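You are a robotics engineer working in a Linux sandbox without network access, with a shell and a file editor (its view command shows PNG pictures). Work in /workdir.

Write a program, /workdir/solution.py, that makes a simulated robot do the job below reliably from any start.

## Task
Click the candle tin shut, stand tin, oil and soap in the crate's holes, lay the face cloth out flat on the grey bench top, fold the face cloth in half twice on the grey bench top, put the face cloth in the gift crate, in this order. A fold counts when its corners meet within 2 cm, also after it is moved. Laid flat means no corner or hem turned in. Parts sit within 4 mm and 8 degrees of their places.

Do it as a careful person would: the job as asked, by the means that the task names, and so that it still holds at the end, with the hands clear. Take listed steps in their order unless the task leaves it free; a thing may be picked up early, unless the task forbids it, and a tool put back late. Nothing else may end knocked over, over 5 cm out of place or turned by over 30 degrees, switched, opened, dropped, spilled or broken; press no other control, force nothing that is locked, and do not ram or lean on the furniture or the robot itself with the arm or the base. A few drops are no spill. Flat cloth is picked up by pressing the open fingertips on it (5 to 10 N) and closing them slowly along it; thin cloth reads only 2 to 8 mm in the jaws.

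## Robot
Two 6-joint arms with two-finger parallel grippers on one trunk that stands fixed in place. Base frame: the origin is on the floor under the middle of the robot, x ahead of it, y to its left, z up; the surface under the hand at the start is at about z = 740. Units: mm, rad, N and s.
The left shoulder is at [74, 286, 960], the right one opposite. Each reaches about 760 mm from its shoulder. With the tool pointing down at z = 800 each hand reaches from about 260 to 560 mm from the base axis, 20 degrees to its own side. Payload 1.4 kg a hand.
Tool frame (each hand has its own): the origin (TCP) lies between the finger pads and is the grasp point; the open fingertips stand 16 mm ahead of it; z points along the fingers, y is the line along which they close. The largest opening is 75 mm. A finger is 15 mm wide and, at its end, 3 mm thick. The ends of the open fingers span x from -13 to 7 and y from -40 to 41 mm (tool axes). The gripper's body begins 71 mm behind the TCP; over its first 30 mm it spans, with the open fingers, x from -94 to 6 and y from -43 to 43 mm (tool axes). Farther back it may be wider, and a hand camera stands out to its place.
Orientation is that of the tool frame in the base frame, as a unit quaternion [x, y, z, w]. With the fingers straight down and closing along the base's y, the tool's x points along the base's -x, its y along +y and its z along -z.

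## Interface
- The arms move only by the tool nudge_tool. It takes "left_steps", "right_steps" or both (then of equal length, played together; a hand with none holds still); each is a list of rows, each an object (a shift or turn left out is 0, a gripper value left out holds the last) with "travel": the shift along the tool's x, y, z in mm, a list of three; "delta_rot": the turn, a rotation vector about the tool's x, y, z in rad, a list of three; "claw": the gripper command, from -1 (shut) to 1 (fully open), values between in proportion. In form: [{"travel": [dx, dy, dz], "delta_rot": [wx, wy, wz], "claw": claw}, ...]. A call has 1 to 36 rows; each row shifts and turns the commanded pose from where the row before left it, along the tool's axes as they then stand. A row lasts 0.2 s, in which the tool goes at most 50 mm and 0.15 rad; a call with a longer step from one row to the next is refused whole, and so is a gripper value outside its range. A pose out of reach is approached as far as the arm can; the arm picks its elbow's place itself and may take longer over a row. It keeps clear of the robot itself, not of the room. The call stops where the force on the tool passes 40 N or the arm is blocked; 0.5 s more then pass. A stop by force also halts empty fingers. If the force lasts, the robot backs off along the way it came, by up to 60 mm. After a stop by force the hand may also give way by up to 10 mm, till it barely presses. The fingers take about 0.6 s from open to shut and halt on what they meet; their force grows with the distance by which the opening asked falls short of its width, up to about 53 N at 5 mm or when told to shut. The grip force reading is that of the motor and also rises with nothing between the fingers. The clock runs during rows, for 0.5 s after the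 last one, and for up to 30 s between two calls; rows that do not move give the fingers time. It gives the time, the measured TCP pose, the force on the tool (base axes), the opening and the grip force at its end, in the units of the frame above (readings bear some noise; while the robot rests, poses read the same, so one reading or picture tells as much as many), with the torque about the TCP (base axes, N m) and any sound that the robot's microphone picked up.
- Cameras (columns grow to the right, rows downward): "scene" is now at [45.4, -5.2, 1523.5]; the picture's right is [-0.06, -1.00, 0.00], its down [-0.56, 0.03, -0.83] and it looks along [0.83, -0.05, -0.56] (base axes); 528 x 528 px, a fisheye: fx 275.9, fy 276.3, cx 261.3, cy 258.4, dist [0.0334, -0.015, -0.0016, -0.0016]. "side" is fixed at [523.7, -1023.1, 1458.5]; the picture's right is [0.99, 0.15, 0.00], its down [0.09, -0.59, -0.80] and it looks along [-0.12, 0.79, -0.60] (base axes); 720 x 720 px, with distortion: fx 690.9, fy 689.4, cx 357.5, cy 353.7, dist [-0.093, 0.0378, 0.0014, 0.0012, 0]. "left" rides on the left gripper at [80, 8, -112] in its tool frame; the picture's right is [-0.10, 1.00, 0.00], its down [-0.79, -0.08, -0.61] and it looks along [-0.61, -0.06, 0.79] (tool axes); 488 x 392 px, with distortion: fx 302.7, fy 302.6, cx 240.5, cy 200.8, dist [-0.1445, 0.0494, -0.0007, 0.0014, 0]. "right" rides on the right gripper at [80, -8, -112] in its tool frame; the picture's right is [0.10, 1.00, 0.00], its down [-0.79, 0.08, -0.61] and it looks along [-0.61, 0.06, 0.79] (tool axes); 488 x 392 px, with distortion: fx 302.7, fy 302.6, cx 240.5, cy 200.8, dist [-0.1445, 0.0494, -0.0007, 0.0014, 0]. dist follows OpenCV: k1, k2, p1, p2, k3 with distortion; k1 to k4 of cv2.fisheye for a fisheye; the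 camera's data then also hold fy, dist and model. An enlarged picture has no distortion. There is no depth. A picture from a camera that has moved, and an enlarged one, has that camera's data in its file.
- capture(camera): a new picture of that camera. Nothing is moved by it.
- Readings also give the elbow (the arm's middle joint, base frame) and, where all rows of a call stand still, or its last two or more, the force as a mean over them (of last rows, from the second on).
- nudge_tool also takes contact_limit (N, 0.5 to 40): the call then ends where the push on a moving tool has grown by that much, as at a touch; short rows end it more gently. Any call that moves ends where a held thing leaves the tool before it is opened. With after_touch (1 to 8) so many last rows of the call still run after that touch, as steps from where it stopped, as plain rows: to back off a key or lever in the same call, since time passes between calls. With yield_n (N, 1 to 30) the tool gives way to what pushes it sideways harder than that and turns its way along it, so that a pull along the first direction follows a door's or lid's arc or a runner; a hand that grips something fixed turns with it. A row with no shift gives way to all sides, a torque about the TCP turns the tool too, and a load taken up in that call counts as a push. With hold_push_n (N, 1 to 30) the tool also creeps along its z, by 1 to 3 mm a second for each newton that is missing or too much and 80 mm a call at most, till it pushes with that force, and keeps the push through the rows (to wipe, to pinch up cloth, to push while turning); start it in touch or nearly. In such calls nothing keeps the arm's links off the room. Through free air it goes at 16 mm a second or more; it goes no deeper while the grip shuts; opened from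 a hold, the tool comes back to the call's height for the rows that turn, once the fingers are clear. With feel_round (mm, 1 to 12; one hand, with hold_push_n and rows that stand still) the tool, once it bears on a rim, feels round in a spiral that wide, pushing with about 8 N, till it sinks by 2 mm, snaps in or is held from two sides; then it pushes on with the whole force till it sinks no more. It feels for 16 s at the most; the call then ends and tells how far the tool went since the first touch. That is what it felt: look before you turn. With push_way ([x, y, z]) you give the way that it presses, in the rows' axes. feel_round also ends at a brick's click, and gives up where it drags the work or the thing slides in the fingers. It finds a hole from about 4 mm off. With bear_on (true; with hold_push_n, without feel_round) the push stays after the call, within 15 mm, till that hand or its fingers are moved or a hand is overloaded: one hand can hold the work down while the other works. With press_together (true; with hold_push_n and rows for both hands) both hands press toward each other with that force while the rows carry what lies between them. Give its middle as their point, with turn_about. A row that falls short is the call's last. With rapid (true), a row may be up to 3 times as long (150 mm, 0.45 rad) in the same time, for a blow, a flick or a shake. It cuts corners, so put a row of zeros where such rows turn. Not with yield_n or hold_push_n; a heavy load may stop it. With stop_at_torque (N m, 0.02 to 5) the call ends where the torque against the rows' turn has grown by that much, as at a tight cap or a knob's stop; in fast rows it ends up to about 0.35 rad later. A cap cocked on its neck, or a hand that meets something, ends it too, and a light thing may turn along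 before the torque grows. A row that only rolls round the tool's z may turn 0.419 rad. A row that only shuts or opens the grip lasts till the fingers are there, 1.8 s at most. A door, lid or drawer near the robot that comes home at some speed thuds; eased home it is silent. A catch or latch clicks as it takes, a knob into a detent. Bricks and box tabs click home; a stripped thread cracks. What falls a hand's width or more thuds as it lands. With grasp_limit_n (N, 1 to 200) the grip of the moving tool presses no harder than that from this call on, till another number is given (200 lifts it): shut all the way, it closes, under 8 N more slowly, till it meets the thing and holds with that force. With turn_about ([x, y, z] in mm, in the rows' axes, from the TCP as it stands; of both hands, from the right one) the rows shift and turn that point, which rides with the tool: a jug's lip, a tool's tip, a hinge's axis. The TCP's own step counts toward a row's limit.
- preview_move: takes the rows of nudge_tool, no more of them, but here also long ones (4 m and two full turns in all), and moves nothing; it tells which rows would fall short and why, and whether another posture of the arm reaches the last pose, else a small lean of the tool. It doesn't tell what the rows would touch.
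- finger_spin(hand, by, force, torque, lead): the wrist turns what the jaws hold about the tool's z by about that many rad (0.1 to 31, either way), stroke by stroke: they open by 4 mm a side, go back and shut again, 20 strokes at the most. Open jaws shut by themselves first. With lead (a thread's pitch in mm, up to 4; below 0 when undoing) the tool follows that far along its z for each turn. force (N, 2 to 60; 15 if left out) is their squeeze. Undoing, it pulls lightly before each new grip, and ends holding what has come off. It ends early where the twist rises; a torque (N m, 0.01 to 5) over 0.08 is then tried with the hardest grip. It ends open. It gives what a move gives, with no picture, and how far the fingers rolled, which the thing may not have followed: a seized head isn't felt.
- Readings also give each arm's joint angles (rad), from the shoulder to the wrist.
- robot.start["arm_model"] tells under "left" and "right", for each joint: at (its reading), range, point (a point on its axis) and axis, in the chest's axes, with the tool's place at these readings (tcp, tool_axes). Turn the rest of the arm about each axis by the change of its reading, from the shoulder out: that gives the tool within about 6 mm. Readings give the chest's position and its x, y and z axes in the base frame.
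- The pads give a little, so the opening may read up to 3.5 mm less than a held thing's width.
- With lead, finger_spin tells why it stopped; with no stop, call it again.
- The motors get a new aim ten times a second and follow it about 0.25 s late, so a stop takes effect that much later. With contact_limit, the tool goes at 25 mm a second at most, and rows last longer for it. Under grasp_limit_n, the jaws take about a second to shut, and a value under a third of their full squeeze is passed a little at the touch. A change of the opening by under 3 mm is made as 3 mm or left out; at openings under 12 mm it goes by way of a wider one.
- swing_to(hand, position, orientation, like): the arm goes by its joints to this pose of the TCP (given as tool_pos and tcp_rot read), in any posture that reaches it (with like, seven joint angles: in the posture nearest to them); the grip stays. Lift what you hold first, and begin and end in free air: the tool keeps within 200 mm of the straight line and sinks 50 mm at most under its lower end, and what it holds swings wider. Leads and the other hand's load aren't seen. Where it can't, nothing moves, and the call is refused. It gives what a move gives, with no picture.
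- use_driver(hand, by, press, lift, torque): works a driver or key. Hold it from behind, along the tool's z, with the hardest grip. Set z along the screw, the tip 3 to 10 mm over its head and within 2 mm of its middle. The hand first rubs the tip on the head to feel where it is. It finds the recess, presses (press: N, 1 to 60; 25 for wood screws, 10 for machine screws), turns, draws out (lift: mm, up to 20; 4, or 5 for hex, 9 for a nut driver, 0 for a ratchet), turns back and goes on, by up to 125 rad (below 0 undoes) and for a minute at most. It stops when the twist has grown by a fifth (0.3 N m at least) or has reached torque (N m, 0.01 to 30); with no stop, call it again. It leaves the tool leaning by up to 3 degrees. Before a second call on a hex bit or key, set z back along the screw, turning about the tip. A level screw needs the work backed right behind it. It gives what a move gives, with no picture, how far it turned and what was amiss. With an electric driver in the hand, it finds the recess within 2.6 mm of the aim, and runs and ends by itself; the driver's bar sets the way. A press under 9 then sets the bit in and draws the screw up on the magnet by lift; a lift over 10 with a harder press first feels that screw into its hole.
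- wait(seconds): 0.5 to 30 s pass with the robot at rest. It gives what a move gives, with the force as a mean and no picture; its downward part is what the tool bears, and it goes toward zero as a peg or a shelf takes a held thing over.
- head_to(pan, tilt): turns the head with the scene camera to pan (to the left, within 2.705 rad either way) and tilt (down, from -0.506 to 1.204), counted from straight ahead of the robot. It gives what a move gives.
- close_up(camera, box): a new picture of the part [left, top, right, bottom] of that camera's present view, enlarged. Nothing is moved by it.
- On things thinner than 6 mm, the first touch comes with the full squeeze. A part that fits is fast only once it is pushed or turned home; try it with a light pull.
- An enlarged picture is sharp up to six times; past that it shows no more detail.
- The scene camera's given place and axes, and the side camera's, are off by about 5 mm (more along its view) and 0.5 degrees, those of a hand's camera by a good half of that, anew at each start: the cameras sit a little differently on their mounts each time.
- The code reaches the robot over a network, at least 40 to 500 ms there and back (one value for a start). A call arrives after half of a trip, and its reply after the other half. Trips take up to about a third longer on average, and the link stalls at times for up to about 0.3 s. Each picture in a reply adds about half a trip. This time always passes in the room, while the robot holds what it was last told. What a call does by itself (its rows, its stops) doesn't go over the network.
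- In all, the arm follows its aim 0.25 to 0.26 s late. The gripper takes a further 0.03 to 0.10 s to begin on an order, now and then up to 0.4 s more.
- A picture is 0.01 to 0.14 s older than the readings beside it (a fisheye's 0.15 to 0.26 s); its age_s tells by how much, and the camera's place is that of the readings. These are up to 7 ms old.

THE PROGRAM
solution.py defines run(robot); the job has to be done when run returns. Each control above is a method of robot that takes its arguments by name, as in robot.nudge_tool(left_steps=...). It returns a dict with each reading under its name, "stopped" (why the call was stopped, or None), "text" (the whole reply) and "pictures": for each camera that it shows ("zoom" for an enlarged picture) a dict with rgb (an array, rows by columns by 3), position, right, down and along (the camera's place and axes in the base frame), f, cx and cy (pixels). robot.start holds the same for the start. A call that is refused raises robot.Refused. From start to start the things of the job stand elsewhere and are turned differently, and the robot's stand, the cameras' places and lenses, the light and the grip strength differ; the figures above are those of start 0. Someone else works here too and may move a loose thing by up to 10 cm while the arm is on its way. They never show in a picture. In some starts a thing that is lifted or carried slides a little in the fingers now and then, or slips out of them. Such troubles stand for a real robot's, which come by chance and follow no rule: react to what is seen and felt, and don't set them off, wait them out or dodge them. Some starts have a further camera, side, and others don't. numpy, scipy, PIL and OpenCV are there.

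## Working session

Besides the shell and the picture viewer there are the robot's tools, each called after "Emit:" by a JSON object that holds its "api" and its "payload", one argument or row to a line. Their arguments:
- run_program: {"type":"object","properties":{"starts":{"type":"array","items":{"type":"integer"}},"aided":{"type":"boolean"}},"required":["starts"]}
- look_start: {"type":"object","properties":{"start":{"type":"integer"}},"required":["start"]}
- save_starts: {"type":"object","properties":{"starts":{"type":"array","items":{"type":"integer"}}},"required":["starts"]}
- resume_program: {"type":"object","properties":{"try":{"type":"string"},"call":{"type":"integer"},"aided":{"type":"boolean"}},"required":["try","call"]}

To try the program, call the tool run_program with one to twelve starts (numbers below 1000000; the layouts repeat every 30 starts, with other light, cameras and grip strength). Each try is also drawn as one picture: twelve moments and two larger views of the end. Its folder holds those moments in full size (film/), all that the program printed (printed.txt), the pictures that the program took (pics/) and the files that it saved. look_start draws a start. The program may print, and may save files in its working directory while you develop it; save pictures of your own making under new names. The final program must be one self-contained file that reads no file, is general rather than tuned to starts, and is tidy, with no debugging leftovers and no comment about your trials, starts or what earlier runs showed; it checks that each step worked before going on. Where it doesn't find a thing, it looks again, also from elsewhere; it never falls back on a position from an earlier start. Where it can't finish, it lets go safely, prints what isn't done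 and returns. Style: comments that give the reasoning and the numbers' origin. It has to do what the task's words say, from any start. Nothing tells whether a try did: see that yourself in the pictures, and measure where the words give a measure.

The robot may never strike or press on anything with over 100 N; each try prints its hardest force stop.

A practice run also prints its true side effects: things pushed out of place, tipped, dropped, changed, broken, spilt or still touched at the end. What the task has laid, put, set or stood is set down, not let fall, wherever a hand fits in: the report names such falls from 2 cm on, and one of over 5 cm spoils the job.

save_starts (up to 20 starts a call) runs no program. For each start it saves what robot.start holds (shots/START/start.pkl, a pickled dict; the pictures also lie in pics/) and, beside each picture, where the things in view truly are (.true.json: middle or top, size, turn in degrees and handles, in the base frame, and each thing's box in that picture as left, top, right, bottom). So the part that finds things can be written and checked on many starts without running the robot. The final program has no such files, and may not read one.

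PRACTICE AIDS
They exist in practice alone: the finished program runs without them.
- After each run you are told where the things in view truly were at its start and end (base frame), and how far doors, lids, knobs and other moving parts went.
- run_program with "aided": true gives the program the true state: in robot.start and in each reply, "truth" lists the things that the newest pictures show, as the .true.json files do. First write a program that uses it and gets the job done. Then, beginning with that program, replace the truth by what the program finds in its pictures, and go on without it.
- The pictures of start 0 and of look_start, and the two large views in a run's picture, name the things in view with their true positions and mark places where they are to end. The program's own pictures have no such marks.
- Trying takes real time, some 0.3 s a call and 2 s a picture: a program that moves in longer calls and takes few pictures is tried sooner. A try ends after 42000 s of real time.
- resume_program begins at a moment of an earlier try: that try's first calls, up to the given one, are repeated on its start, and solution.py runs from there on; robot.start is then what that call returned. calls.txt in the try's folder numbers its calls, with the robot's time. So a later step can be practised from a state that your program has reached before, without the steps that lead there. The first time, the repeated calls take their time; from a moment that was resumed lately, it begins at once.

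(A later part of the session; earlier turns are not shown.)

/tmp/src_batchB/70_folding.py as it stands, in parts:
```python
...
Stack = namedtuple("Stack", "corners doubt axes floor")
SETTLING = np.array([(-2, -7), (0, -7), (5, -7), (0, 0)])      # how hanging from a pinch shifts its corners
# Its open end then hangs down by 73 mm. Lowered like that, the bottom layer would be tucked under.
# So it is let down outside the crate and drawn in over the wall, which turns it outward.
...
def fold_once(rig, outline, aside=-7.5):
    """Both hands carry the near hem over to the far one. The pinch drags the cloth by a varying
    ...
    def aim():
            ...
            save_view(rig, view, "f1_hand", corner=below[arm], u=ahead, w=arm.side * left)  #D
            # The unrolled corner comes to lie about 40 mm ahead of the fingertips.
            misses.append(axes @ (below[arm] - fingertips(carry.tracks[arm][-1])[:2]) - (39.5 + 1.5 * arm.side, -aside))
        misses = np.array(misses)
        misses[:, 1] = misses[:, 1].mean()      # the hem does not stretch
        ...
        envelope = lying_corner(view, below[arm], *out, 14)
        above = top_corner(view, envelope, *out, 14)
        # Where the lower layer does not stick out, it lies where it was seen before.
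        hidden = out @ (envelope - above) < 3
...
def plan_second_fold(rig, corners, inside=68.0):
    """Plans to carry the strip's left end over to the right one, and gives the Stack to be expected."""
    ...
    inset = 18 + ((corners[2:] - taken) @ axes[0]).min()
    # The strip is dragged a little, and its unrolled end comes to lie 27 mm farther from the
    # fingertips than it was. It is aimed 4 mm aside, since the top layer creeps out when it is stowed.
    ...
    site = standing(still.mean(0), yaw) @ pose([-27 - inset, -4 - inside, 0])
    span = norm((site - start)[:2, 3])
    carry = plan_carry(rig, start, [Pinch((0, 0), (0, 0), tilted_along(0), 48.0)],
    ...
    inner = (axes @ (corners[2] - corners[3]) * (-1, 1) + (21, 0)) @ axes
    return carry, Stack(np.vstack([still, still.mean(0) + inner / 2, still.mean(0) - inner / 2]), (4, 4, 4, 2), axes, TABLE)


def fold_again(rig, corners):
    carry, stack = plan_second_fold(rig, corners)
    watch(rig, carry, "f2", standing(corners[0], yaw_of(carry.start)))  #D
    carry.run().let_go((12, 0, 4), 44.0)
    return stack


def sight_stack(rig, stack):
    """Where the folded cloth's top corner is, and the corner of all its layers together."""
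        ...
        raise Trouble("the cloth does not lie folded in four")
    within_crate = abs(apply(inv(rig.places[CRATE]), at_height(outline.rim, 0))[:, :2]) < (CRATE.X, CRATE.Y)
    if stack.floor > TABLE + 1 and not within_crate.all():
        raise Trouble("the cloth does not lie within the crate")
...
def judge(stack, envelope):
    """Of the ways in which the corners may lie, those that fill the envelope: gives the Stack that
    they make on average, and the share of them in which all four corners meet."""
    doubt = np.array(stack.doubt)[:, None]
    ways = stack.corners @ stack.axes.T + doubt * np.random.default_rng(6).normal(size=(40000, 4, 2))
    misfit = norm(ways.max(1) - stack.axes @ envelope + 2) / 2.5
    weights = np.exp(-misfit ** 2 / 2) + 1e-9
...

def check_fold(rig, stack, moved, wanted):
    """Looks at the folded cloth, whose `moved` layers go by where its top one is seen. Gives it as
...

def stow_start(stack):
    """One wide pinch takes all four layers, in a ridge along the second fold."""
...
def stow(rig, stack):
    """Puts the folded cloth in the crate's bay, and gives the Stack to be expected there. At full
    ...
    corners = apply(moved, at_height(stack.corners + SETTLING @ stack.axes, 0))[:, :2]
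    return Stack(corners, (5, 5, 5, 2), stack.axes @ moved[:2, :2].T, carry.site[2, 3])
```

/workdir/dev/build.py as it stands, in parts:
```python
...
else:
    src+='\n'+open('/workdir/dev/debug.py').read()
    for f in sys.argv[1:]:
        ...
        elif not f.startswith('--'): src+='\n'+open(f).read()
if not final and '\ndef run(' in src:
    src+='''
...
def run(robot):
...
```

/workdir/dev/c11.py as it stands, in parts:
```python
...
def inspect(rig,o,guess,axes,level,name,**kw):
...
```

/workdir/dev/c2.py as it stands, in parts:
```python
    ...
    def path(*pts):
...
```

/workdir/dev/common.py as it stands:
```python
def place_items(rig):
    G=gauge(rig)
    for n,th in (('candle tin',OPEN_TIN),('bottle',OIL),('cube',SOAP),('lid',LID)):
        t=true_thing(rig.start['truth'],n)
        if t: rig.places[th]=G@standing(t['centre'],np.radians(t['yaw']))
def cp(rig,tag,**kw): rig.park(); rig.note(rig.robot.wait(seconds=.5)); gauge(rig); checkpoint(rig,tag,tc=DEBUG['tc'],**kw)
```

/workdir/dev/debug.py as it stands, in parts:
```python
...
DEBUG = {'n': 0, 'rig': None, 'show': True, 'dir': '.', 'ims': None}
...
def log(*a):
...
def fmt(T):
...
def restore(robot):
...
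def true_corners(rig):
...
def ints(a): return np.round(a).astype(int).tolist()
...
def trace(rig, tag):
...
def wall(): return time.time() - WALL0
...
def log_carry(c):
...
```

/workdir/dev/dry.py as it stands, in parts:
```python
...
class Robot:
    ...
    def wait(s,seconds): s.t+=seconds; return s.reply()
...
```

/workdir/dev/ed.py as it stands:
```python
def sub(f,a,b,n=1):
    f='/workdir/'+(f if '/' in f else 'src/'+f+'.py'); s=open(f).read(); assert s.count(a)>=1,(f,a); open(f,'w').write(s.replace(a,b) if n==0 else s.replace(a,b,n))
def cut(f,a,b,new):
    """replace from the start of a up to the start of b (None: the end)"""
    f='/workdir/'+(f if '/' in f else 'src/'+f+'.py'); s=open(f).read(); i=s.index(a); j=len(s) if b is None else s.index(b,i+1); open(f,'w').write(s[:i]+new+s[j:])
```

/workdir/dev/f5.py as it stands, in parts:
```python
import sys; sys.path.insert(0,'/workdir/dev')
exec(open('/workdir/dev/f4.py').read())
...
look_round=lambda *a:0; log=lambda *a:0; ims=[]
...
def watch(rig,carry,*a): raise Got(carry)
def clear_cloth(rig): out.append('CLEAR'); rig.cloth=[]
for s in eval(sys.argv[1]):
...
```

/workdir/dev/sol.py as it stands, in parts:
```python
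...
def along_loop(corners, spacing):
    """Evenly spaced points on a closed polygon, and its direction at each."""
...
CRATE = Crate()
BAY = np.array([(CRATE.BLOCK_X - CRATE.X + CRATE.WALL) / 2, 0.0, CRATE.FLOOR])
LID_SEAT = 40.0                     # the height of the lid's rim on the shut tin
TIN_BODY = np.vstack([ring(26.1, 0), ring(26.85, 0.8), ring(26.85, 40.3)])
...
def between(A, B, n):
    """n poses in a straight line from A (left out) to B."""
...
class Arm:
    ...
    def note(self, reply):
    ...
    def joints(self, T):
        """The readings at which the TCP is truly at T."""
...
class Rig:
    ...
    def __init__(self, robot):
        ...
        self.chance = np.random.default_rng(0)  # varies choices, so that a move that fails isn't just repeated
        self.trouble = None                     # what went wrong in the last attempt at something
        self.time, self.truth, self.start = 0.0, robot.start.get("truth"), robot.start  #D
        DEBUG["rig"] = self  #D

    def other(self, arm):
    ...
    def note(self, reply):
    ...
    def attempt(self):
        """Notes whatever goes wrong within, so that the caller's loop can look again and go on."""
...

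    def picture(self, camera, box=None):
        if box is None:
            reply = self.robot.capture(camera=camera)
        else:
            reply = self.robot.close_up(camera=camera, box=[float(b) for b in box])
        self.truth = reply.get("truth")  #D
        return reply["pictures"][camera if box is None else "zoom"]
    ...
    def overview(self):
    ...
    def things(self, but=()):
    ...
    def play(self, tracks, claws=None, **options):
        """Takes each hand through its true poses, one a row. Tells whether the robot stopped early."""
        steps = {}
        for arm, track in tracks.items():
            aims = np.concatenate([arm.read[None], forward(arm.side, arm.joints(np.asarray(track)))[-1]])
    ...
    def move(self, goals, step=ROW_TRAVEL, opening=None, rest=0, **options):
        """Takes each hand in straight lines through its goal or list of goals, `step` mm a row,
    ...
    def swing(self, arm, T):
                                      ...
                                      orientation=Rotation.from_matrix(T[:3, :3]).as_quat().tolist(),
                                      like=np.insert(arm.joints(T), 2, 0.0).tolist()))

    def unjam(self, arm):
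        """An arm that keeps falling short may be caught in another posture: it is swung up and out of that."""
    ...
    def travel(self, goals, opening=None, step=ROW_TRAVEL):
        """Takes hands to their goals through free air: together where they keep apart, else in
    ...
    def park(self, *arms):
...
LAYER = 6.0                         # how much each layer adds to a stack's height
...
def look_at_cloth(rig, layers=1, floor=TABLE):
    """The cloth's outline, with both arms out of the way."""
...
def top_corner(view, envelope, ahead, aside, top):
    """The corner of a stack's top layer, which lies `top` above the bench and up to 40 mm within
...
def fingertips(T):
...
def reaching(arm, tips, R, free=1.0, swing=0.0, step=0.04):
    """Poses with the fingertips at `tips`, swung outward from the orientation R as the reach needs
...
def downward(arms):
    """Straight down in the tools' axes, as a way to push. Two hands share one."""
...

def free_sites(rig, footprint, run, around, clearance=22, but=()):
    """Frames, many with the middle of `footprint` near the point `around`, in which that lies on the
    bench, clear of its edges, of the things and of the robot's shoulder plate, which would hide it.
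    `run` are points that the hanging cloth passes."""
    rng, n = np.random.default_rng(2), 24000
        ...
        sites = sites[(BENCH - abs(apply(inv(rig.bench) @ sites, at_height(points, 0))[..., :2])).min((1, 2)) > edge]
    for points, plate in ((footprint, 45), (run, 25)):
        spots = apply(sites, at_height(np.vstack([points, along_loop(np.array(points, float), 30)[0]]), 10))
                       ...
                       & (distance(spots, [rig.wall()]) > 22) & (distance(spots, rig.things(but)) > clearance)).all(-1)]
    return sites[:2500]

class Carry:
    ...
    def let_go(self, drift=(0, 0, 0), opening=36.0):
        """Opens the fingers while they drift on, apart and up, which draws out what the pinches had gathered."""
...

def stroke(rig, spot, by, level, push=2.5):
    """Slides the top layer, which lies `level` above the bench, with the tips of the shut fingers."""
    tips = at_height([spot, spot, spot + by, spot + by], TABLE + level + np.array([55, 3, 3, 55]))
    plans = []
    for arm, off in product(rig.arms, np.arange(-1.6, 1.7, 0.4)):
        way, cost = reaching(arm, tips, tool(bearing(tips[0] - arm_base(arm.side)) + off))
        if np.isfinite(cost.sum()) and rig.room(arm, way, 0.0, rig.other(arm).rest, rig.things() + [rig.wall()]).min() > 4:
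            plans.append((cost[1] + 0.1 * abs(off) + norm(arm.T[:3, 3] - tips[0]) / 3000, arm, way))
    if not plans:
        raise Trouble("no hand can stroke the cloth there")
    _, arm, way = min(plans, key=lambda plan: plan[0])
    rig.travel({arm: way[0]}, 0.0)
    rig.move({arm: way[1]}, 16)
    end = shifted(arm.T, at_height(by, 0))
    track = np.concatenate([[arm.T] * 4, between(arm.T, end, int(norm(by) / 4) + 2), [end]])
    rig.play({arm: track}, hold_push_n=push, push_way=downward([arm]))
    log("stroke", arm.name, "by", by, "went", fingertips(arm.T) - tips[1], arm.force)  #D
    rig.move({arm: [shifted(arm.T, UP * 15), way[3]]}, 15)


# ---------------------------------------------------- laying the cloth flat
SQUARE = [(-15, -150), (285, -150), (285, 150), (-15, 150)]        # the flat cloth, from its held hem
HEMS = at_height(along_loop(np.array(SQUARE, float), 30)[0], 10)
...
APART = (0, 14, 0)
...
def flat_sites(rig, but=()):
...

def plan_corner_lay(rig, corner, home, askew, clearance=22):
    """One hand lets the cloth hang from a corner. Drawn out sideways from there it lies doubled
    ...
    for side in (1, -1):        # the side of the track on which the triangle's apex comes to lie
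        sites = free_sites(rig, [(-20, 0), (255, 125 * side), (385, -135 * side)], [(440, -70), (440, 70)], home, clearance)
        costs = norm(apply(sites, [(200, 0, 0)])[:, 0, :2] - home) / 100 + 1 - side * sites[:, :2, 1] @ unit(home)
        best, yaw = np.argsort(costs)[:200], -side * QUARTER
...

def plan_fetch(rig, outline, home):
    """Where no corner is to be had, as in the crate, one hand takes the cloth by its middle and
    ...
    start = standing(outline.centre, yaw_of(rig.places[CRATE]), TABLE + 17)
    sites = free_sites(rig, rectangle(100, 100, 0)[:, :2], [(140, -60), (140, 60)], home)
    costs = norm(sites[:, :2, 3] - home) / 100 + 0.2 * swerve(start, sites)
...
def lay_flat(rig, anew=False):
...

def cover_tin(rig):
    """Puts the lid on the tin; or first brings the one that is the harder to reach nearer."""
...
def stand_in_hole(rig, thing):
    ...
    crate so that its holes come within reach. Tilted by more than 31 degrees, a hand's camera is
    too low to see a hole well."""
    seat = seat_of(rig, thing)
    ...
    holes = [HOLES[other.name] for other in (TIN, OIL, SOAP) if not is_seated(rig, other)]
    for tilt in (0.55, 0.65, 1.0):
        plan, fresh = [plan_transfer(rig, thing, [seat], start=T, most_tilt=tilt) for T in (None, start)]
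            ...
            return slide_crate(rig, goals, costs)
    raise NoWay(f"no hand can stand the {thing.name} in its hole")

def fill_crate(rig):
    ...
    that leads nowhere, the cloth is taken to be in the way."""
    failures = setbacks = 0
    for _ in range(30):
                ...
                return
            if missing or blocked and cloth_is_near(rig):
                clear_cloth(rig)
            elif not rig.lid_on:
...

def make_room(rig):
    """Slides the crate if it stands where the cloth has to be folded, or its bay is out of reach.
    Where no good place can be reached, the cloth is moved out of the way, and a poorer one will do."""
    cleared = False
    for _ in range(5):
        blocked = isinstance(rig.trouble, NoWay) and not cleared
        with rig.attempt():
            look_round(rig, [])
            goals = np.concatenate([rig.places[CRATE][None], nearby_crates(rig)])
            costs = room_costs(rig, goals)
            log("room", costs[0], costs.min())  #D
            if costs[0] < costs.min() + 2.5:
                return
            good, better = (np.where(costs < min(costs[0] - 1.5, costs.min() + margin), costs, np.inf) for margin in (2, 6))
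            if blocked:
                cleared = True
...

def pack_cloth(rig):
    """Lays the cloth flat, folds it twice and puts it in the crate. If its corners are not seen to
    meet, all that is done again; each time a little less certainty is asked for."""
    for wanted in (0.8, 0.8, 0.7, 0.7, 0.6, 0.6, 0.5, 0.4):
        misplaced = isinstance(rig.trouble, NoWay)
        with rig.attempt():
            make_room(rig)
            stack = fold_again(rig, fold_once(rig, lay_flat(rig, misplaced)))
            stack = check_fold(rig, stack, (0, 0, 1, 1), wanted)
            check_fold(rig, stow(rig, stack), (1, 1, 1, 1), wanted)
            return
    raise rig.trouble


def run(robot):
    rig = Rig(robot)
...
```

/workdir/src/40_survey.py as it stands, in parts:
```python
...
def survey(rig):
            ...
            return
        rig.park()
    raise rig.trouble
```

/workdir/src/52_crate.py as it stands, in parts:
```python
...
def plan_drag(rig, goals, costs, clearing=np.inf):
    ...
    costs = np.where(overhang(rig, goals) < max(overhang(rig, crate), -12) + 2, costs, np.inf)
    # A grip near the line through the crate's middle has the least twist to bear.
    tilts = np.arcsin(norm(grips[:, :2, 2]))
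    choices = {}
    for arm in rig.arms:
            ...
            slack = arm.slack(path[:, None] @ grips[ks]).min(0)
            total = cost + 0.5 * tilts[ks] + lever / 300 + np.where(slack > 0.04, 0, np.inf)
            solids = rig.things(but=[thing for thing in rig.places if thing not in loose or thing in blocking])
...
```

```bash
cd /workdir; cat > /tmp/e20.py <<'E'
import sys; sys.path.insert(0,'/workdir/dev')
from ed import *
# rest before pictures
sub('30_robot','''        self.trouble = None                     # what went wrong in the last attempt at something
''','''        self.trouble = None                     # what went wrong in the last attempt at something
        self.moved = False                      # whether an arm has moved since the last pause
''')
sub('30_robot','''    def picture(self, camera, box=None):
        if box is None:''','''    def picture(self, camera, box=None):
        """A picture is older than its readings, and a stretched arm arrives late: so the arms come to rest first."""
        if self.moved:
            self.note(self.robot.wait(seconds=0.6))
            self.moved = False
        if box is None:''')
sub('30_robot','''        steps = {}
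        for arm, track in tracks.items():''','''        steps, self.moved = {}, True
        for arm, track in tracks.items():''')
sub('45_finding','''    rig.park()
    rig.note(rig.robot.wait(seconds=0.5))
''','''    rig.park()
''')
sub('55_cloth_sight','''    rig.park()
    rig.note(rig.robot.wait(seconds=0.5))
''','''    rig.park()
''')
# crate
sub('52_crate','''    tilts = np.arcsin(norm(grips[:, :2, 2]))
''','''    handicap = 0.5 * np.arcsin(norm(grips[:, :2, 2]))
    handicap += 1.5 * (distance(at_height(fingertips(crate @ grips)[:, :2], TABLE + 10), rig.cloth + [rig.wall()]) < 14)
''')
sub('52_crate','cost + 0.5 * tilts[ks] + lever','cost + handicap[ks] + lever')
sub('52_crate','''    # A grip near the line through the crate's middle has the least twist to bear.
''','''    # The best grip is upright, away from the cloth, and near the line of the slide, where it bears the least twist.
''')
# clearing the cloth
sub('60_cloth_moves','def free_sites(rig, footprint, run, around, clearance=22, but=()):','def free_sites(rig, footprint, run, around, clearance=22, but=(), avoid=()):')
sub('60_cloth_moves','''which would hide it.
    `run` are points that the hanging cloth passes."""''','''which would hide it,
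    and of the solids to `avoid`. `run` are points that the hanging cloth passes."""''')
cut('60_cloth_moves','    for points, plate in ((footprint, 45), (run, 25)):','    return sites[:2500]','''    for points, plate, solids in ((footprint, 45, rig.things(but) + list(avoid)), (run, 25, rig.things(but))):
        spots = apply(sites, at_height(np.vstack([points, along_loop(np.array(points, float), 30)[0]]), 10))
        sites = sites[((distance(spots + 120 * UP, OWN_BODY) > plate)
                       & (distance(spots, [rig.wall()]) > 22) & (distance(spots, solids) > clearance)).all(-1)]
''')
sub('65_laying','def plan_corner_lay(rig, corner, home, askew, clearance=22):','def plan_corner_lay(rig, corner, home, askew, clearance=22, avoid=()):')
sub('65_laying','''        sites = free_sites(rig, [(-20, 0), (255, 125 * side), (385, -135 * side)], [(440, -70), (440, 70)], home, clearance)
''','''        triangle = [(-20, 0), (255, 125 * side), (385, -135 * side)]
        sites = free_sites(rig, triangle, [(440, -70), (440, 70)], home, clearance, avoid=avoid)
''')
sub('65_laying','def plan_fetch(rig, outline, home):','def plan_fetch(rig, outline, home, avoid=()):')
sub('65_laying','[(140, -60), (140, 60)], home)','[(140, -60), (140, 60)], home, avoid=avoid)')
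cut('80_job','def clear_cloth(rig):','def cover_tin','''def clear_cloth(rig, avoid=()):
    """Carries the cloth away from the crate, the small things and the solids to `avoid`, lifting it straight up."""
    outline = look_at_cloth(rig)
    try:
        home = apply(flat_sites(rig)[0][0], (135, 0, 0))[:2]
    except Trouble:
        home = apply(rig.bench, (0, 250, 0))[:2]
    corners = sorted(outline.corners, key=lambda c: rig.chance.normal(0, 0.3) - c.merit)[:5]
    plans = (plan_corner_lay(rig, corner, home, 0.0, room, avoid) for room, corner in product((80, 45, 22), corners))
    carry = next(filter(None, plans), None) or plan_fetch(rig, outline, home, avoid)
    if carry is None:
        raise Trouble("the cloth cannot be moved out of the way")
    log_carry(carry)  #D
    carry.run().let_go(APART)


''')
cut('80_job','''    for tilt in (0.55, 0.65, 1.0):''','''    raise NoWay(f"no hand can stand''','''    reach, tilts = (520, (0.45, 0.55, 0.65, 1.0)) if rig.trouble else (560, (0.55, 0.65, 1.0))
    for tilt in tilts:
        plan, fresh = [plan_transfer(rig, thing, [seat], start=T, most_tilt=tilt) for T in (None, start)]
        if plan and (not fresh or plan.cost < fresh.cost + 0.6):
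            return carry_to(rig, thing, plan, insert)
        if fresh:
            return move_thing(rig, thing, handy)
        goals = nearby_crates(rig)
        costs = beyond_reach(goals, holes, reach) / 25 + np.minimum(room_costs(rig, goals), 5) / 2
        if beyond_reach(rig.places[CRATE], holes, reach) > 20 and plan_drag(rig, goals, costs, 2.0):
            return slide_crate(rig, goals, costs, 2.0)
''')
sub('80_job','''    too low to see a hole well."""''','''    too low to see a hole well; after a failure, it is to be more upright still."""''')
sub('80_job','failures = setbacks = 0','failures = setbacks = cleared = 0')
sub('80_job','''            if missing or blocked and cloth_is_near(rig):
                clear_cloth(rig)''','''            if missing or blocked and cleared < 2 and cloth_is_near(rig):
                clear_cloth(rig)
                cleared += 1''')
cut('80_job','def make_room(rig):','def pack_cloth','''def make_room(rig):
    """Slides the crate if it stands where the cloth has to be folded, or its bay is out of reach."""
    for _ in range(5):
        with rig.attempt():
            look_round(rig, [])
            goals = np.concatenate([rig.places[CRATE][None], nearby_crates(rig)])
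            costs = room_costs(rig, goals)
            log("room", costs[0], costs.min())  #D
            better = np.where(costs < costs[0] - 1.5, costs, np.inf)
            if costs[0] < costs.min() + 2.5 or not plan_drag(rig, goals, better, 2.0):
                return
            slide_crate(rig, goals, better, 2.0)


''')
# folds
sub('70_folding','''            # The unrolled corner comes to lie about 40 mm ahead of the fingertips.
            misses.append(axes @ (below[arm] - fingertips(carry.tracks[arm][-1])[:2]) - (39.5 + 1.5 * arm.side, -aside))
''','''            # The unrolled corner comes to lie about 40 mm ahead of the fingertips. It is aimed 4 mm
            # beyond the lower one, since stowing draws the inner layers back.
            misses.append(axes @ (below[arm] - fingertips(carry.tracks[arm][-1])[:2]) - (36, -aside))
''')
sub('70_folding','''        above = top_corner(view, envelope, *out, 14)
''','''        above = top_corner(view, envelope, *out, 14) + 2 * ahead       # its rounded edge reads that much short
''')
cut('70_folding','''    # The strip is dragged a little,''','''    span = norm''','''    # The strip is dragged a little, and its unrolled end comes to lie 26 mm farther from the
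    # fingertips than it was. It is aimed 7 mm aside, since the top layer creeps out when it is stowed.
    still = corners[:2] + (-7.5, 3) @ axes
    start = standing(taken, yaw) @ pose([inset, -inside, 0])
    site = standing(still.mean(0), yaw) @ pose([-26 - inset, -7 - inside, 0])
''')
sub('70_folding','''    return carry, Stack(np.vstack([still, still.mean(0) + inner / 2, still.mean(0) - inner / 2]), (4, 4, 4, 2), axes, TABLE)''',
'''    return carry, Stack(np.vstack([still, still.mean(0) + np.outer((0.5, -0.5), inner)]), FOLDED_DOUBT, axes, TABLE)''')
sub('70_folding','''SETTLING = np.array([(-2, -7), (0, -7), (5, -7), (0, 0)])      # how hanging from a pinch shifts its corners
''','''FOLDED_DOUBT = np.array([(3.5, 3.0), (3.0, 3.0), (3.5, 3.0), (1.5, 1.5)])
STOWED_DOUBT = np.array([(6.0, 7.0), (4.0, 4.5), (4.0, 4.0), (1.5, 1.5)])
SETTLING = np.array([(2, -4), (2, -5), (3, -5), (0, 0)])       # how hanging from a pinch shifts its corners
''')
sub('70_folding','Stack(corners, (5, 5, 5, 2),','Stack(corners, STOWED_DOUBT,')
sub('70_folding','''    doubt = np.array(stack.doubt)[:, None]
    ways = stack.corners @ stack.axes.T + doubt *''','''    ways = stack.corners @ stack.axes.T + stack.doubt *''')
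sub('70_folding','stack.axes @ envelope + 2) / 2.5','stack.axes @ envelope) / 2.5')
sub('70_folding','< (CRATE.X, CRATE.Y)\n    if stack.floor','< (CRATE.X + 6, CRATE.Y + 6)\n    if stack.floor')
cut('70_folding','def check_fold(','def stow_start','''def inspect(rig, stack, moved=(1, 1, 1, 1)):
    """Looks at the folded cloth, whose `moved` layers go by where its top one is seen. Gives it as
    seen, and the chance that its corners meet."""
    top, envelope = sight_stack(rig, stack)
    stack, chance = judge(stack._replace(corners=stack.corners + np.outer(moved, top - stack.corners[3])), envelope)
    log("CHANCE", chance, ints((stack.corners - top) @ stack.axes.T), "env", ints(stack.axes @ (envelope - top)))  #D
    return stack, chance


''')
sub('70_folding','''def fold_again(rig, corners):
    carry, stack = plan_second_fold(rig, corners)''','''def fold_again(rig, corners):
    """Gives the Stack as seen, and the chance that its corners meet."""
    carry, stack = plan_second_fold(rig, corners)''')
sub('70_folding','''44.0)
    return stack
''','''44.0)
    return inspect(rig, stack, (0, 0, 1, 1))
''')
open('/workdir/src/70_folding.py','a').write('''

def square_up(rig, stack):
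    """Layers that stick out beyond the top one are evened out as with a stack of paper: the cloth
    is slid against the bay's side till its top layer is there too. Gives the chance that the corners meet."""
    stack, chance = inspect(rig, stack)
    for _ in range(3):
        top, crate = stack.corners[3], rig.places[CRATE]
        proud = (stack.corners - top) @ stack.axes.T
        k = np.argmax(proud.max(0))
        if chance > 0.95 or proud.max() < 9:
            break
        out = stack.axes[k]
        to_side = abs(out @ crate[:2, :2]) @ BAY_SIZE / 2 - out @ (top - apply(crate, BAY)[:2])
        rewatch(rig, stack, k, to_side)  #D
        with rig.attempt():     # the cloth trails the fingertips by some 6 mm, so it just arrives
            stroke(rig, top - 44 * stack.axes.sum(0) + 14 * out, (to_side + 2) * out, stack.floor - TABLE + 5 * LAYER, 3.5)
            stack = stack._replace(corners=stack.corners + np.outer(to_side - 6 - np.maximum(proud[:, k] - 4, 0), out))
        stack, chance = inspect(rig, stack)
        if rig.trouble:
            break
    return chance
''')
sub('15_things','''LID_SEAT = 40.0''','''BAY_SIZE = np.array([CRATE.BLOCK_X + CRATE.X - CRATE.WALL, 2 * (CRATE.Y - CRATE.WALL)])
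LID_SEAT = 40.0''')
cut('60_cloth_moves','def stroke(',None,'''def stroke(rig, spot, by, level, push=2.5):
    """Slides the cloth, whose top lies `level` above the bench, with the tips of the shut fingers."""
    tips = at_height([spot, spot, spot + by, spot + by], TABLE + level + np.array([55, 3, 3, 55]))
    solids, plans = rig.things() + [rig.wall()], []
    for arm, off, tilt in product(rig.arms, np.arange(-1.5, 1.6, 0.3), (0, 0.2, 0.4, 0.55, 0.7)):
        way, cost = reaching(arm, tips, tool(bearing(tips[0] - arm_base(arm.side)) + off, tilt), np.array([1, 0, 0, 1]))
        if np.isfinite(cost.sum()) and cost[1:3].max() < 0.03:
            room = rig.room(arm, way, 0.0, rig.other(arm).rest, solids).min()
            plans += [(tilt + abs(off) / 20 - min(room, 10) / 30, arm, way)] * int(room > 2)
    if not plans:
        raise Trouble("no hand can stroke the cloth there")
    _, arm, way = min(plans, key=lambda plan: plan[0])
    rig.travel({arm: way[0], rig.other(arm): rig.other(arm).rest}, 0.0)
    rig.move({arm: way[1]}, 16)
    push_down(rig, arm, push, 7)
    end = shifted(arm.T, at_height(by, 0))
    rig.play({arm: np.concatenate([between(arm.T, end, int(norm(by) / 4) + 2), [end]])},
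             hold_push_n=push, push_way=downward([arm]))
    log("stroke", arm.name, fmt(way[1]), "by", by, "went", fingertips(arm.T) - tips[1], arm.force)  #D
    trace(rig, "pushed")  #D
    rig.move({arm: [shifted(arm.T, UP * 15), way[3]]}, 15)
''')
cut('80_job','def pack_cloth','def run(','''def pack_cloth(rig):
    """Lays the cloth flat, folds it twice and puts it in the crate. If its corners are not seen to
    meet, all that is done again; each time a little less certainty is asked for."""
    for wanted in (0.8, 0.75, 0.7, 0.65, 0.6, 0.5, 0.4, 0.3):
        misplaced = isinstance(rig.trouble, NoWay)
        with rig.attempt():
            make_room(rig)
            stack, chance = fold_again(rig, fold_once(rig, lay_flat(rig, misplaced)))
            if chance > wanted and square_up(rig, stow(rig, stack)) > wanted:
                return
            raise Trouble("the folded cloth's corners do not meet")
    raise rig.trouble


''')
open('/workdir/dev/debug.py','a').write('''
def rewatch(rig, stack, k, gap):
    log('SQUARE', k, gap)
    if 'idx' not in DEBUG or not len(true_corners(rig)): return
    ia, ib, ic, id_ = DEBUG['idx']; crate = rig.places[CRATE]
    F = standing(apply(crate, BAY)[:2] + (abs(stack.axes @ crate[:2, :2]) @ BAY_SIZE / 2) @ stack.axes, bearing(stack.axes[0]))
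    DEBUG['frame'] = (F, [ic, ib, ia, id_], 'sq', rig.arms, None); trace(rig, 'before')
''')
sub('dev/f5.py',"def clear_cloth(rig):","def clear_cloth(rig,avoid=()):")
E
python3 /tmp/e20.py && grep -n "wait(" src/*.py; sed -n 135,176p src/40_survey.py; python3 dev/build.py --lib; cat dev/dry.py | head -50
```

```text
src/30_robot.py:136:            self.note(self.robot.wait(seconds=0.6))
src/40_survey.py:170:            rig.note(rig.robot.wait(seconds=0.5))       # the fisheye's picture is up to 0.26 s old
    """The hands are truly some mm and degrees from where they read, so each looks at the crate
    from several poses, as the head camera does, and the errors are worked out from that."""
    fit, view = find_crate(rig, ANYHOW)
    head_sight, sights = sight_of(view, fit, ARM_PLAY / 5), {arm: [] for arm in rig.arms}
    rig.places[CRATE] = standing(fit.T[:2, 3], yaw_of(fit.T))
    misfit = adjust(rig, head_sight, sights)
    for arm in rig.arms:
        for goal in viewpoints(rig, arm, 5):
            rig.travel({arm: goal}, WIDE_OPEN)
            view = rig.hand_view(arm)
            rays = fingertip_rays(view, arm)
            T = turned_onto_crate(view, rig.places[CRATE], 25 if sights[arm] else 70)
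            view = rig.hand_view(arm, view.box(apply(T, CRATE.middle), 210))
            fit = fit_edges(view, CRATE, T, ANYHOW, rig.things(but=[CRATE]), wood_evidence(view, 80), 13)
            log("sight", arm.name, fmt(arm.T), "crate", fmt(fit.T), fit.share, norm(rays))  #D
            if fit.share > 0.55:
                sights[arm].append((arm.read, rays) + sight_of(view, fit, ARM_PLAY))
                misfit = adjust(rig, head_sight, sights)
        rig.park(arm)
    if misfit > 0.55:       # twice the usual: one of the sights is false
        rests = [{arm: [sight for sight in sights[arm] if sight is not odd] for arm in sights} for odd in sum(sights.values(), [])]
        misfit = adjust(rig, head_sight, min(rests, key=lambda rest: adjust(rig, head_sight, rest)))
    DEBUG["sights"] = (head_sight, [sights[a] for a in rig.arms], rig.head_picture, [a.given_mount for a in rig.arms])  #D
    before = rig.places[CRATE]
    track_crate(rig)        # someone may have moved it meanwhile
    if misfit > 3 or min(map(len, sights.values())) < 3 or norm((rig.places[CRATE] - before)[:3, 3]) > 3:
        raise Trouble("the hands' sights of the crate do not agree")


def survey(rig):
    for arm in rig.arms:
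        rig.swing(arm, arm.rest)
    rig.note(rig.robot.head_to(pan=HEAD_PAN, tilt=HEAD_TILT))
    for _ in range(3):
        with rig.attempt():
            rig.note(rig.robot.wait(seconds=0.5))       # the fisheye's picture is up to 0.26 s old
            rig.bench = find_bench(rig.overview())
            calibrate(rig)
            rig.bench = find_bench(rig.overview())
            return
        rig.park()
    raise rig.trouble
/workdir/dev/sol.py 2994 lines
# dry run of solution.py with a kinematic robot: dry.py RUN_DIR CLOTH_PKL_INDEX ; pictures are stubs
import sys,os,glob,pickle,numpy as np
os.makedirs('/tmp/dry',exist_ok=True); os.chdir('/tmp/dry'); open('log.txt','w')
G={'__name__':'x'}; exec(open('/workdir/solution.py').read(),G); globals().update(G)
run_dir='/workdir/runs/'+sys.argv[1]; PS=[pickle.load(open(sorted(glob.glob(run_dir+'/dbg/*cloth.pkl'))[int(k)],'rb')) for k in sys.argv[2].split(',')]; P=PS[0]; DEBUG['dry']=1
S0=pickle.load(open('/workdir/shots/0/start.pkl','rb'))
for a in STATE['arms']: a['lens']=a.get('lens') or S0['pictures'][a['name']]
class Refused(Exception): pass
class Robot:
    Refused=Refused
    def __init__(s):
        s.T={a['name']:a['read'].copy() for a in STATE['arms']}; s.w={n:75. for n in s.T}; s.t=STATE['time']; s.start=s.reply()
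    def reply(s):
        r=dict(time_s=s.t,stopped=None,text='',truth=[P['truth']] if P['truth'] else [])
        for n,T in s.T.items(): r.update({n+'_tool_pos':T[:3,3].tolist(),n+'_tcp_rot':Rotation.from_matrix(T[:3,:3]).as_quat().tolist(),n+'_grip_width':s.w[n],n+'_force':[0,0,0],n+'_finger_force':0,n+'_joint angles':[0]*7})
        return r
    def wait(s,seconds): s.t+=seconds; return s.reply()
    def nudge_tool(s,**kw):
        L=[len(kw[n+'_steps']) for n in s.T if n+'_steps' in kw]; assert len(set(L))==1 and 1<=L[0]<=36,L
        for n in s.T:
            for r in kw.get(n+'_steps',[]):
                d,w=np.array(r.get('travel',(0,0,0)),float),np.array(r.get('delta_rot',(0,0,0)),float)
                assert norm(d)<=50 and norm(w)<=.15,('row',d,w); s.T[n]=s.T[n]@pose(d,rotmat(w))
                if 'claw' in r: assert -1<=r['claw']<=1; s.w[n]=max((r['claw']+1)*37.5,8)
                q=inverse(1 if n=='left' else -1,s.T[n]); sl=np.minimum(q-JOINT_RANGE[:,0],JOINT_RANGE[:,1]-q).min()
                if sl<-.02: print('  out of reach',n,s.T[n][:3,3],round(sl,2))
        s.t+=L[0]*.2+.9; return s.reply()
view=View(dict(rgb=P['rgb'],f=P['f'],cx=P['cx'],cy=P['cy']),P['T'],P['bench'])
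G['Rig'].hand_close_view=lambda s,a,p,h:view; G['Rig'].overview=lambda s:view; G['Rig'].close_view=lambda s,p,h:view; G['Rig'].hand_view=lambda s,a,box=None:view; G['side_shot']=lambda *a:0
look0=look_at_cloth
def look(*a,**k):
    global P,view
    P=PS.pop(0) if PS else P; view=View(dict(rgb=P['rgb'],f=P['f'],cx=P['cx'],cy=P['cy']),P['T'],P['bench']); return look0(*a,**k)
G['look_at_cloth']=look; G['look_round']=lambda *a:[]
G['run'](Robot()); print(open('log.txt').read())
```

```bash
cd /workdir; cat > /tmp/e21.py <<'E'
import sys; sys.path.insert(0,'/workdir/dev')
from ed import *
sub('40_survey','''            rig.note(rig.robot.wait(seconds=0.5))       # the fisheye's picture is up to 0.26 s old
''','')
sub('30_robot','''like=np.insert(arm.joints(T), 2, 0.0).tolist()))
''','''like=np.insert(arm.joints(T), 2, 0.0).tolist()))
        self.moved = True
''')
sub('60_cloth_moves','''            plans += [(tilt + abs(off) / 20 - min(room, 10) / 30, arm, way)] * int(room > 2)
''','''            if room > 2:
                plans.append((tilt + abs(off) / 20 - min(room, 10) / 30, arm, way))
''')
sub('80_job','0.6, 0.5, 0.4, 0.3):','0.6, 0.5, 0.3, 0.1):')
E
python3 /tmp/e21.py; cat > dev/s3.py <<'E'
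def run(robot):
    rig=restore(robot); rig.moved=True; rig.overview(); DEBUG['idx']=ia,ib,ic,id_=[0,3,2,1]; DEBUG['side']=1; order=[ic,ib,ia,id_]
    crate=rig.places[CRATE]; C=true_corners(rig)[order]; sg=np.sign(apply(inv(crate),C)[3,:2]-BAY[:2]); axes=(crate[:2,:2]*sg).T
    stack=Stack(C[3,:2]+np.array([(10,2),(10,3),(13,0),(0,0)])@axes,STOWED_DOUBT,axes,TABLE+5)
    print(square_up(rig,stack)); print(open('log.txt').read())
E
python3 dev/build.py dev/common.py dev/s3.py runs/037_start80/state_stowed0.pkl; grep -n "def restore" -A12 dev/debug.py; python3 dev/build.py --lib; (python3 dev/f5.py "range(30)" > /tmp/f5.out 2>&1 &) ; python3 dev/build.py dev/common.py dev/s3.py runs/037_start80/state_stowed0.pkl
```

```text
/workdir/solution.py 3010 lines
45:def restore(robot):
46-    rig = Rig.__new__(Rig); rig.heard=''; rig.crate_home=None; rig.trouble=None; rig.chance=np.random.default_rng(0); S = STATE; rig.robot = robot; rig.arms = []
47-    for d in S['arms']:
48-        a = Arm.__new__(Arm); a.__dict__.update(Arm(d['name'], d['side']).__dict__ if 0 else {}); a.balks = 0; a.limits = []; a.__dict__.update(d); a.lens = d.get('lens'); a.held = all_things().get(d['held']); rig.arms.append(a)
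49-    for a in rig.arms:
50-        if a.lens: a.lens['rgb'] = np.zeros((392, 488, 3), np.uint8)
51-    rig.head_error, rig.bench, rig.cloth, rig.head_picture, rig.time = S['head_error'], S['bench'], S['cloth'], S['head_picture'], S['time']
52-    rig.head_picture['rgb'] = np.zeros((528, 528, 3), np.uint8); rig.__dict__.update(S.get('more', {}))
53-    rig.places = {all_things()[k]: v for k, v in S['places'].items()}; rig.truth = None; rig.start = robot.start; DEBUG['rig'] = rig
54-    rig.__dict__.update(S['extra'].get('attrs', {}))
55-    return rig
56-SIDE_CAM = {}
57-def side_shot(rig, point, half, name='side'):
/workdir/dev/sol.py 2995 lines
/workdir/solution.py 3010 lines
```

Emit:
{"api": "resume_program", "payload": {
  "try": "037_start80",
  "call": 217,
  "aided": true
}}

```text
start 80: the program ran to its end; ended at 537 s after 45 calls; force stops 0; side effects: none; picture: runs/041_start80/film.png
truly, at the start (base frame, mm): gift crate middle [568.0, -362.0, 760.0], turned 131.0 degrees; copper candle tin middle [314.0, -232.0, 765.0], turned 158.0 degrees; bath oil bottle middle [325.0, -374.0, 778.0], turned -140.0 degrees; soap cube middle [297.0, -540.0, 757.0], turned -130.0 degrees; copper tin lid middle [323.0, -452.0, 746.0], turned 64.0 degrees; face cloth middle [496.0, 10.0, 766.0], its own corners [[549.0, 57.0, 743.0], [449.0, 21.0, 743.0], [423.0, -127.0, 743.0], [559.0, 56.0, 743.0]], 27% lying open; grey bench top top [523.0, -100.0, 740.0], turned -90.0 degrees; gift crate top [593.0, -390.0, 745.0], turned 131.0 degrees
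truly, at the end (base frame, mm): gift crate middle [568.0, -362.0, 760.0], turned 131.0 degrees; copper candle tin middle [458.0, -328.0, 770.0], turned -119.0 degrees; bath oil bottle middle [510.0, -283.0, 783.0], turned 142.0 degrees; soap cube middle [553.0, -244.0, 762.0], turned -139.0 degrees; copper tin lid middle [458.0, -328.0, 791.0], turned -76.0 degrees; face cloth middle [597.0, -422.0, 757.0], its own corners [[592.0, -519.0, 770.0], [601.0, -511.0, 777.0], [605.0, -508.0, 752.0], [603.0, -510.0, 759.0]], 26% lying open; grey bench top top [523.0, -100.0, 740.0], turned -90.0 degrees; gift crate top [594.0, -390.0, 745.0], turned 131.0 degrees
149.4 144.8] 0.18
 458.9 look down right 1.48
 464.1 CHANCE 0.80 [[8, 9], [9, 5], [11, 0], [0, 0]] env [11, 14]
 464.1 SQUARE 0 47.71
 464.1   T sq before [74.8, 74.8] [[-38, 15, 11], [-42, 13, 16], [-51, 9, 21], [-52, 20, 29]] [[-1088, 320, 242], [-19, 10, 100]]
 471.7 pushed 3.50 [ -3.   -0.3 -18.8] [-0.5 -0.4  0.8] snap
 475.3 stroke right [ 568.9 -424.5  794.8] [-13.7  31.5   0. ] by [ 33.2 -37. ] went [ 30.1 -31.1 -18.9] [-4.   2.8  4.9]
 475.3   T sq pushed [0.0, 0.0] [[-3, 28, 13], [-2, 26, 20], [-5, 23, 26], [-8, 36, 32]] [[-1089, 321, 244], [-34, 64, 19]]
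 481.9 CLOTH area 0.22 sides [131. 131. 145. 135.] true 0.25 [15. 22.  7.  7.] 783.00
 481.9 extent [158.9 151.5] 0.22
 481.9   T sq after [0.0, 0.0] [[-4, 26, 13], [-3, 24, 20], [-4, 21, 27], [-4, 35, 33]] RES [[1, -2], [0, -4], [0, 9]] SPREAD 13
 481.9 look down right 1.02
 489.0 CHANCE 0.87 [[1, 12], [2, 7], [2, 0], [0, 0]] env [3, 14]
 489.0 SQUARE 1 34.01
 489.0   T sq before [0.0, 0.0] [[-4, 26, 13], [-3, 24, 20], [-4, 21, 27], [-4, 35, 33]] [[-1089, 321, 244], [-25, 71, 103]]
 496.6 pushed 3.50 [ -3.2   1.6 -17.1] [-3.   0.7  1.4] snap
 499.7 stroke right [ 591.5 -445.4  795.1] [-15.3  22.9   0. ] by [-26.8 -24. ] went [-13.7 -14.2 -20.1] [3.7 2.3 6.2]
 499.7   T sq pushed [0.0, 0.0] [[-2, 27, 13], [-2, 26, 19], [-3, 19, 28], [-2, 29, 34]] [[-1089, 318, 244], [-47, 44, 18]]
 506.2 CLOTH area 0.23 sides [140. 135. 145. 132.] true 0.26 [13. 23.  7. 16.] 785.00
 506.2 extent [158.3 157.3] 0.23
 506.2   T sq after [0.0, 0.0] [[-2, 29, 13], [-2, 26, 19], [-3, 15, 30], [-2, 26, 36]] RES [[0, -3], [0, -14], [0, -3]] SPREAD 14
 506.2 look down right 1.02
 513.2 CHANCE 0.88 [[-1, 9], [1, 6], [1, 1], [0, 0]] env [3, 14]
 513.2 SQUARE 1 20.13
 513.2   T sq before [0.0, 0.0] [[-2, 29, 13], [-2, 26, 19], [-3, 15, 30], [-2, 26, 36]] [[-1089, 318, 244], [-27, 59, 95]]
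 520.8 pushed 3.50 [ -2.1   1.4 -15.9] [-1.6  0.5  0.4] snap
 523.1 stroke right [ 581.4 -454.7  795.1] [-16.5  22.9   0. ] by [-16.5 -14.8] went [ -5.9  -4.4 -20.2] [4.  2.5 5.9]
 523.1   T sq pushed [0.0, 0.0] [[-2, 28, 13], [-2, 26, 19], [-2, 14, 30], [-2, 26, 36]] [[-1088, 319, 243], [-49, 43, 18]]
 529.6 CLOTH area 0.23 sides [138. 134. 147. 130.] true 0.26 [14. 25.  8. 18.] 784.00
 529.6 extent [157.8 154.9] 0.23
 529.6   T sq after [0.0, 0.0] [[-2, 28, 12], [-1, 25, 19], [-2, 11, 30], [-2, 23, 37]] RES [[0, -3], [0, -17], [0, -5]] SPREAD 17
 529.6 look down right 1.02
 536.7 CHANCE 0.87 [[-2, 9], [0, 6], [1, 1], [0, 0]] env [3, 14]
```

```bash
cd /workdir; cat > /tmp/e22.py <<'E'
import sys; sys.path.insert(0,'/workdir/dev')
from ed import *
cut('70_folding','def square_up',None,'''def square_up(rig, stack):
    """Layers that stick out beyond the top one at the open end are evened out as in a stack of
    paper: the cloth is slid against the crate's wall. Gives the chance that the corners meet."""
    stack, chance = inspect(rig, stack)
    out, aside = stack.axes
    for _ in range(2):
        top, crate = stack.corners[3], rig.places[CRATE]
        proud = (stack.corners - top) @ out
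        if chance > 0.95 or proud.max() < 8:
            break
        to_wall = abs(out @ crate[:2, :2]) @ BAY_SIZE / 2 - out @ (top - apply(crate, BAY)[:2])
        rewatch(rig, stack, 0, to_wall)  #D
        with rig.attempt():     # the top layer trails the aim by some 7 mm, so it just arrives
            stroke(rig, top - 30 * out - 44 * aside, (to_wall + 2) * out, stack.floor - TABLE + 4.5 * LAYER, 3.5)
            stack = stack._replace(corners=stack.corners + np.outer(to_wall - 5 - np.maximum(proud - 3, 0), out),
                                   doubt=stack.doubt * (0.6, 1))
        stack, chance = inspect(rig, stack)
    return chance
''')
E
python3 /tmp/e22.py; sleep 400; cat /tmp/f5.out | cut -c1-330
```

```text
Traceback (most recent call last):
  File "/workdir/dev/f5.py", line 17, in <module>
    else: rigid(rig); out=[o for o in out if 'SLIDE' in o]+['max tilt %d'%max(int(re.search(r' [lr](\d+)/',o)[1]) for o in out if 'SLIDE' not in o)]
          ~~~~~^^^^^
  File "<string>", line 22, in rigid
  File "<string>", line 2776, in stand_in_hole
TypeError: slide_crate() takes 3 positional arguments but 4 were given
```

```bash
cd /workdir; cat dev/f4.py; cat /tmp/t5.py | head -20; cat /tmp/t4.py | head
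```

```text
exec(open('/workdir/dev/mock.py').read())
import sys
def carry_to(rig,thing,plan,deliver):
    tilt=np.degrees(tool_angles(plan.give[:3,:3])[1]); arm=plan.arm; n=''
    if deliver is not set_down:
        arm.held,arm.grip,arm.opening=thing,inv(plan.give),2*thing.radius; del rig.places[thing]
        ways=entries(rig,arm,plan.target,10 if thing is LID else 17); n='w%d'%(len(ways) if norm((ways[0][0]-ways[0][1])[:3,3])>1 else 0); arm.held=None; arm.opening=75.
    out.append('%s%s %s%.0f/%.1f %s'%('move '*(deliver is set_down),thing.name,arm.name[0],tilt,plan.cost,n))
    if deliver is put_lid_on: rig.lid_on=rig.tin_shut=True; rig.places[TIN]=rig.places.pop(OPEN_TIN)
    else: rig.places[thing]=plan.target
def slide_crate(rig,goals,costs):
    drag=plan_drag(rig,goals,costs)
    if drag is None: raise NoWay('slide')
    if drag.blocking: return move_thing(rig, drag.blocking[0], rig.places[drag.blocking[0]][:3, 3], swept(drag.path))
    seated=[t for t in (TIN,OIL,SOAP) if is_seated(rig,t)]; c=rig.places[CRATE]; rig.crate_home=c if rig.crate_home is None else rig.crate_home
    out.append('SLIDE %s %s %.0f'%(drag.arm.name[0],ints((drag.path[-1]-c)[:2,3]),np.degrees(wrap(yaw_of(drag.path[-1])-yaw_of(c)))))
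    rig.places[CRATE]=drag.path[-1]; rig.places.update({t:seat_of(rig,t) for t in seated})
def rigid(rig):
    for _ in range(12):
        todo=[t for t in (TIN,OIL,SOAP) if not is_seated(rig,t)]
        if not todo: break
        cover_tin(rig) if not rig.lid_on else stand_in_hole(rig,todo[0])
if sys.argv[0].endswith('f4.py'):
  for s in eval(sys.argv[1]):
    rig,l=mock_rig(s,True); t=time.time(); out=[]
    if len(rig.places)<5: print(s,'missing',[k.name for k in rig.places]); continue
    try: rigid(rig)
    except Trouble as e: out.append('TROUBLE %s'%e)
    print(s,' | '.join(out),'%.0f s'%(time.time()-t),flush=True)
import sys; sys.path.insert(0,'/tmp')
from t1 import *
import time
rig=load('037_start79','filled'); rig.cloth=[]
print(fmt(rig.bench), fmt(rig.places[CRATE]))
goals = np.concatenate([rig.places[CRATE][None], nearby_crates(rig)]); costs=room_costs(rig,goals); print(len(goals), np.isfinite(costs).sum())
ok=overhang(rig, goals) < max(overhang(rig, rig.places[CRATE]), -12) + 2
for k in np.argsort(costs)[:12]: print(fmt(goals[k]),round(costs[k],1),ok[k], overhang(rig,goals[k]).round())
print((np.isfinite(costs)&ok).sum())
for m in (2,6,100):
    t=time.time(); d=plan_drag(rig,goals,np.where(costs<costs.min()+m,costs,np.inf)); print(m,d and (d.arm.name,fmt(d.path[-1]),d.cost),time.time()-t)
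import sys; sys.path.insert(0,'/tmp')
from t1 import *
rig=load('037_start66','filled'); rig.cloth=[]; rig.places[OIL]=standing((211.5,-227.4),0)
p=plan_transfer(rig,OIL,[seat_of(rig,OIL)]); print(p and (p.arm.name,fmt(rig.places[OIL]@p.take),p.cost))
rig=load('037_start95','filled'); print({k.name:v[:3,3] for k,v in rig.places.items()})
p=plan_move(rig,LID,np.array([350,-240,0.])); print(p and (p.arm.name,fmt(rig.places[LID]@p.take),p.cost))
import io,contextlib
f=io.StringIO()
with contextlib.redirect_stdout(f): why(rig,LID)
L=f.getvalue().splitlines(); i=[k for k,l in enumerate(L) if l.startswith('right')][0]; print('\n'.join(L[:1]+L[i:i+24]))
```

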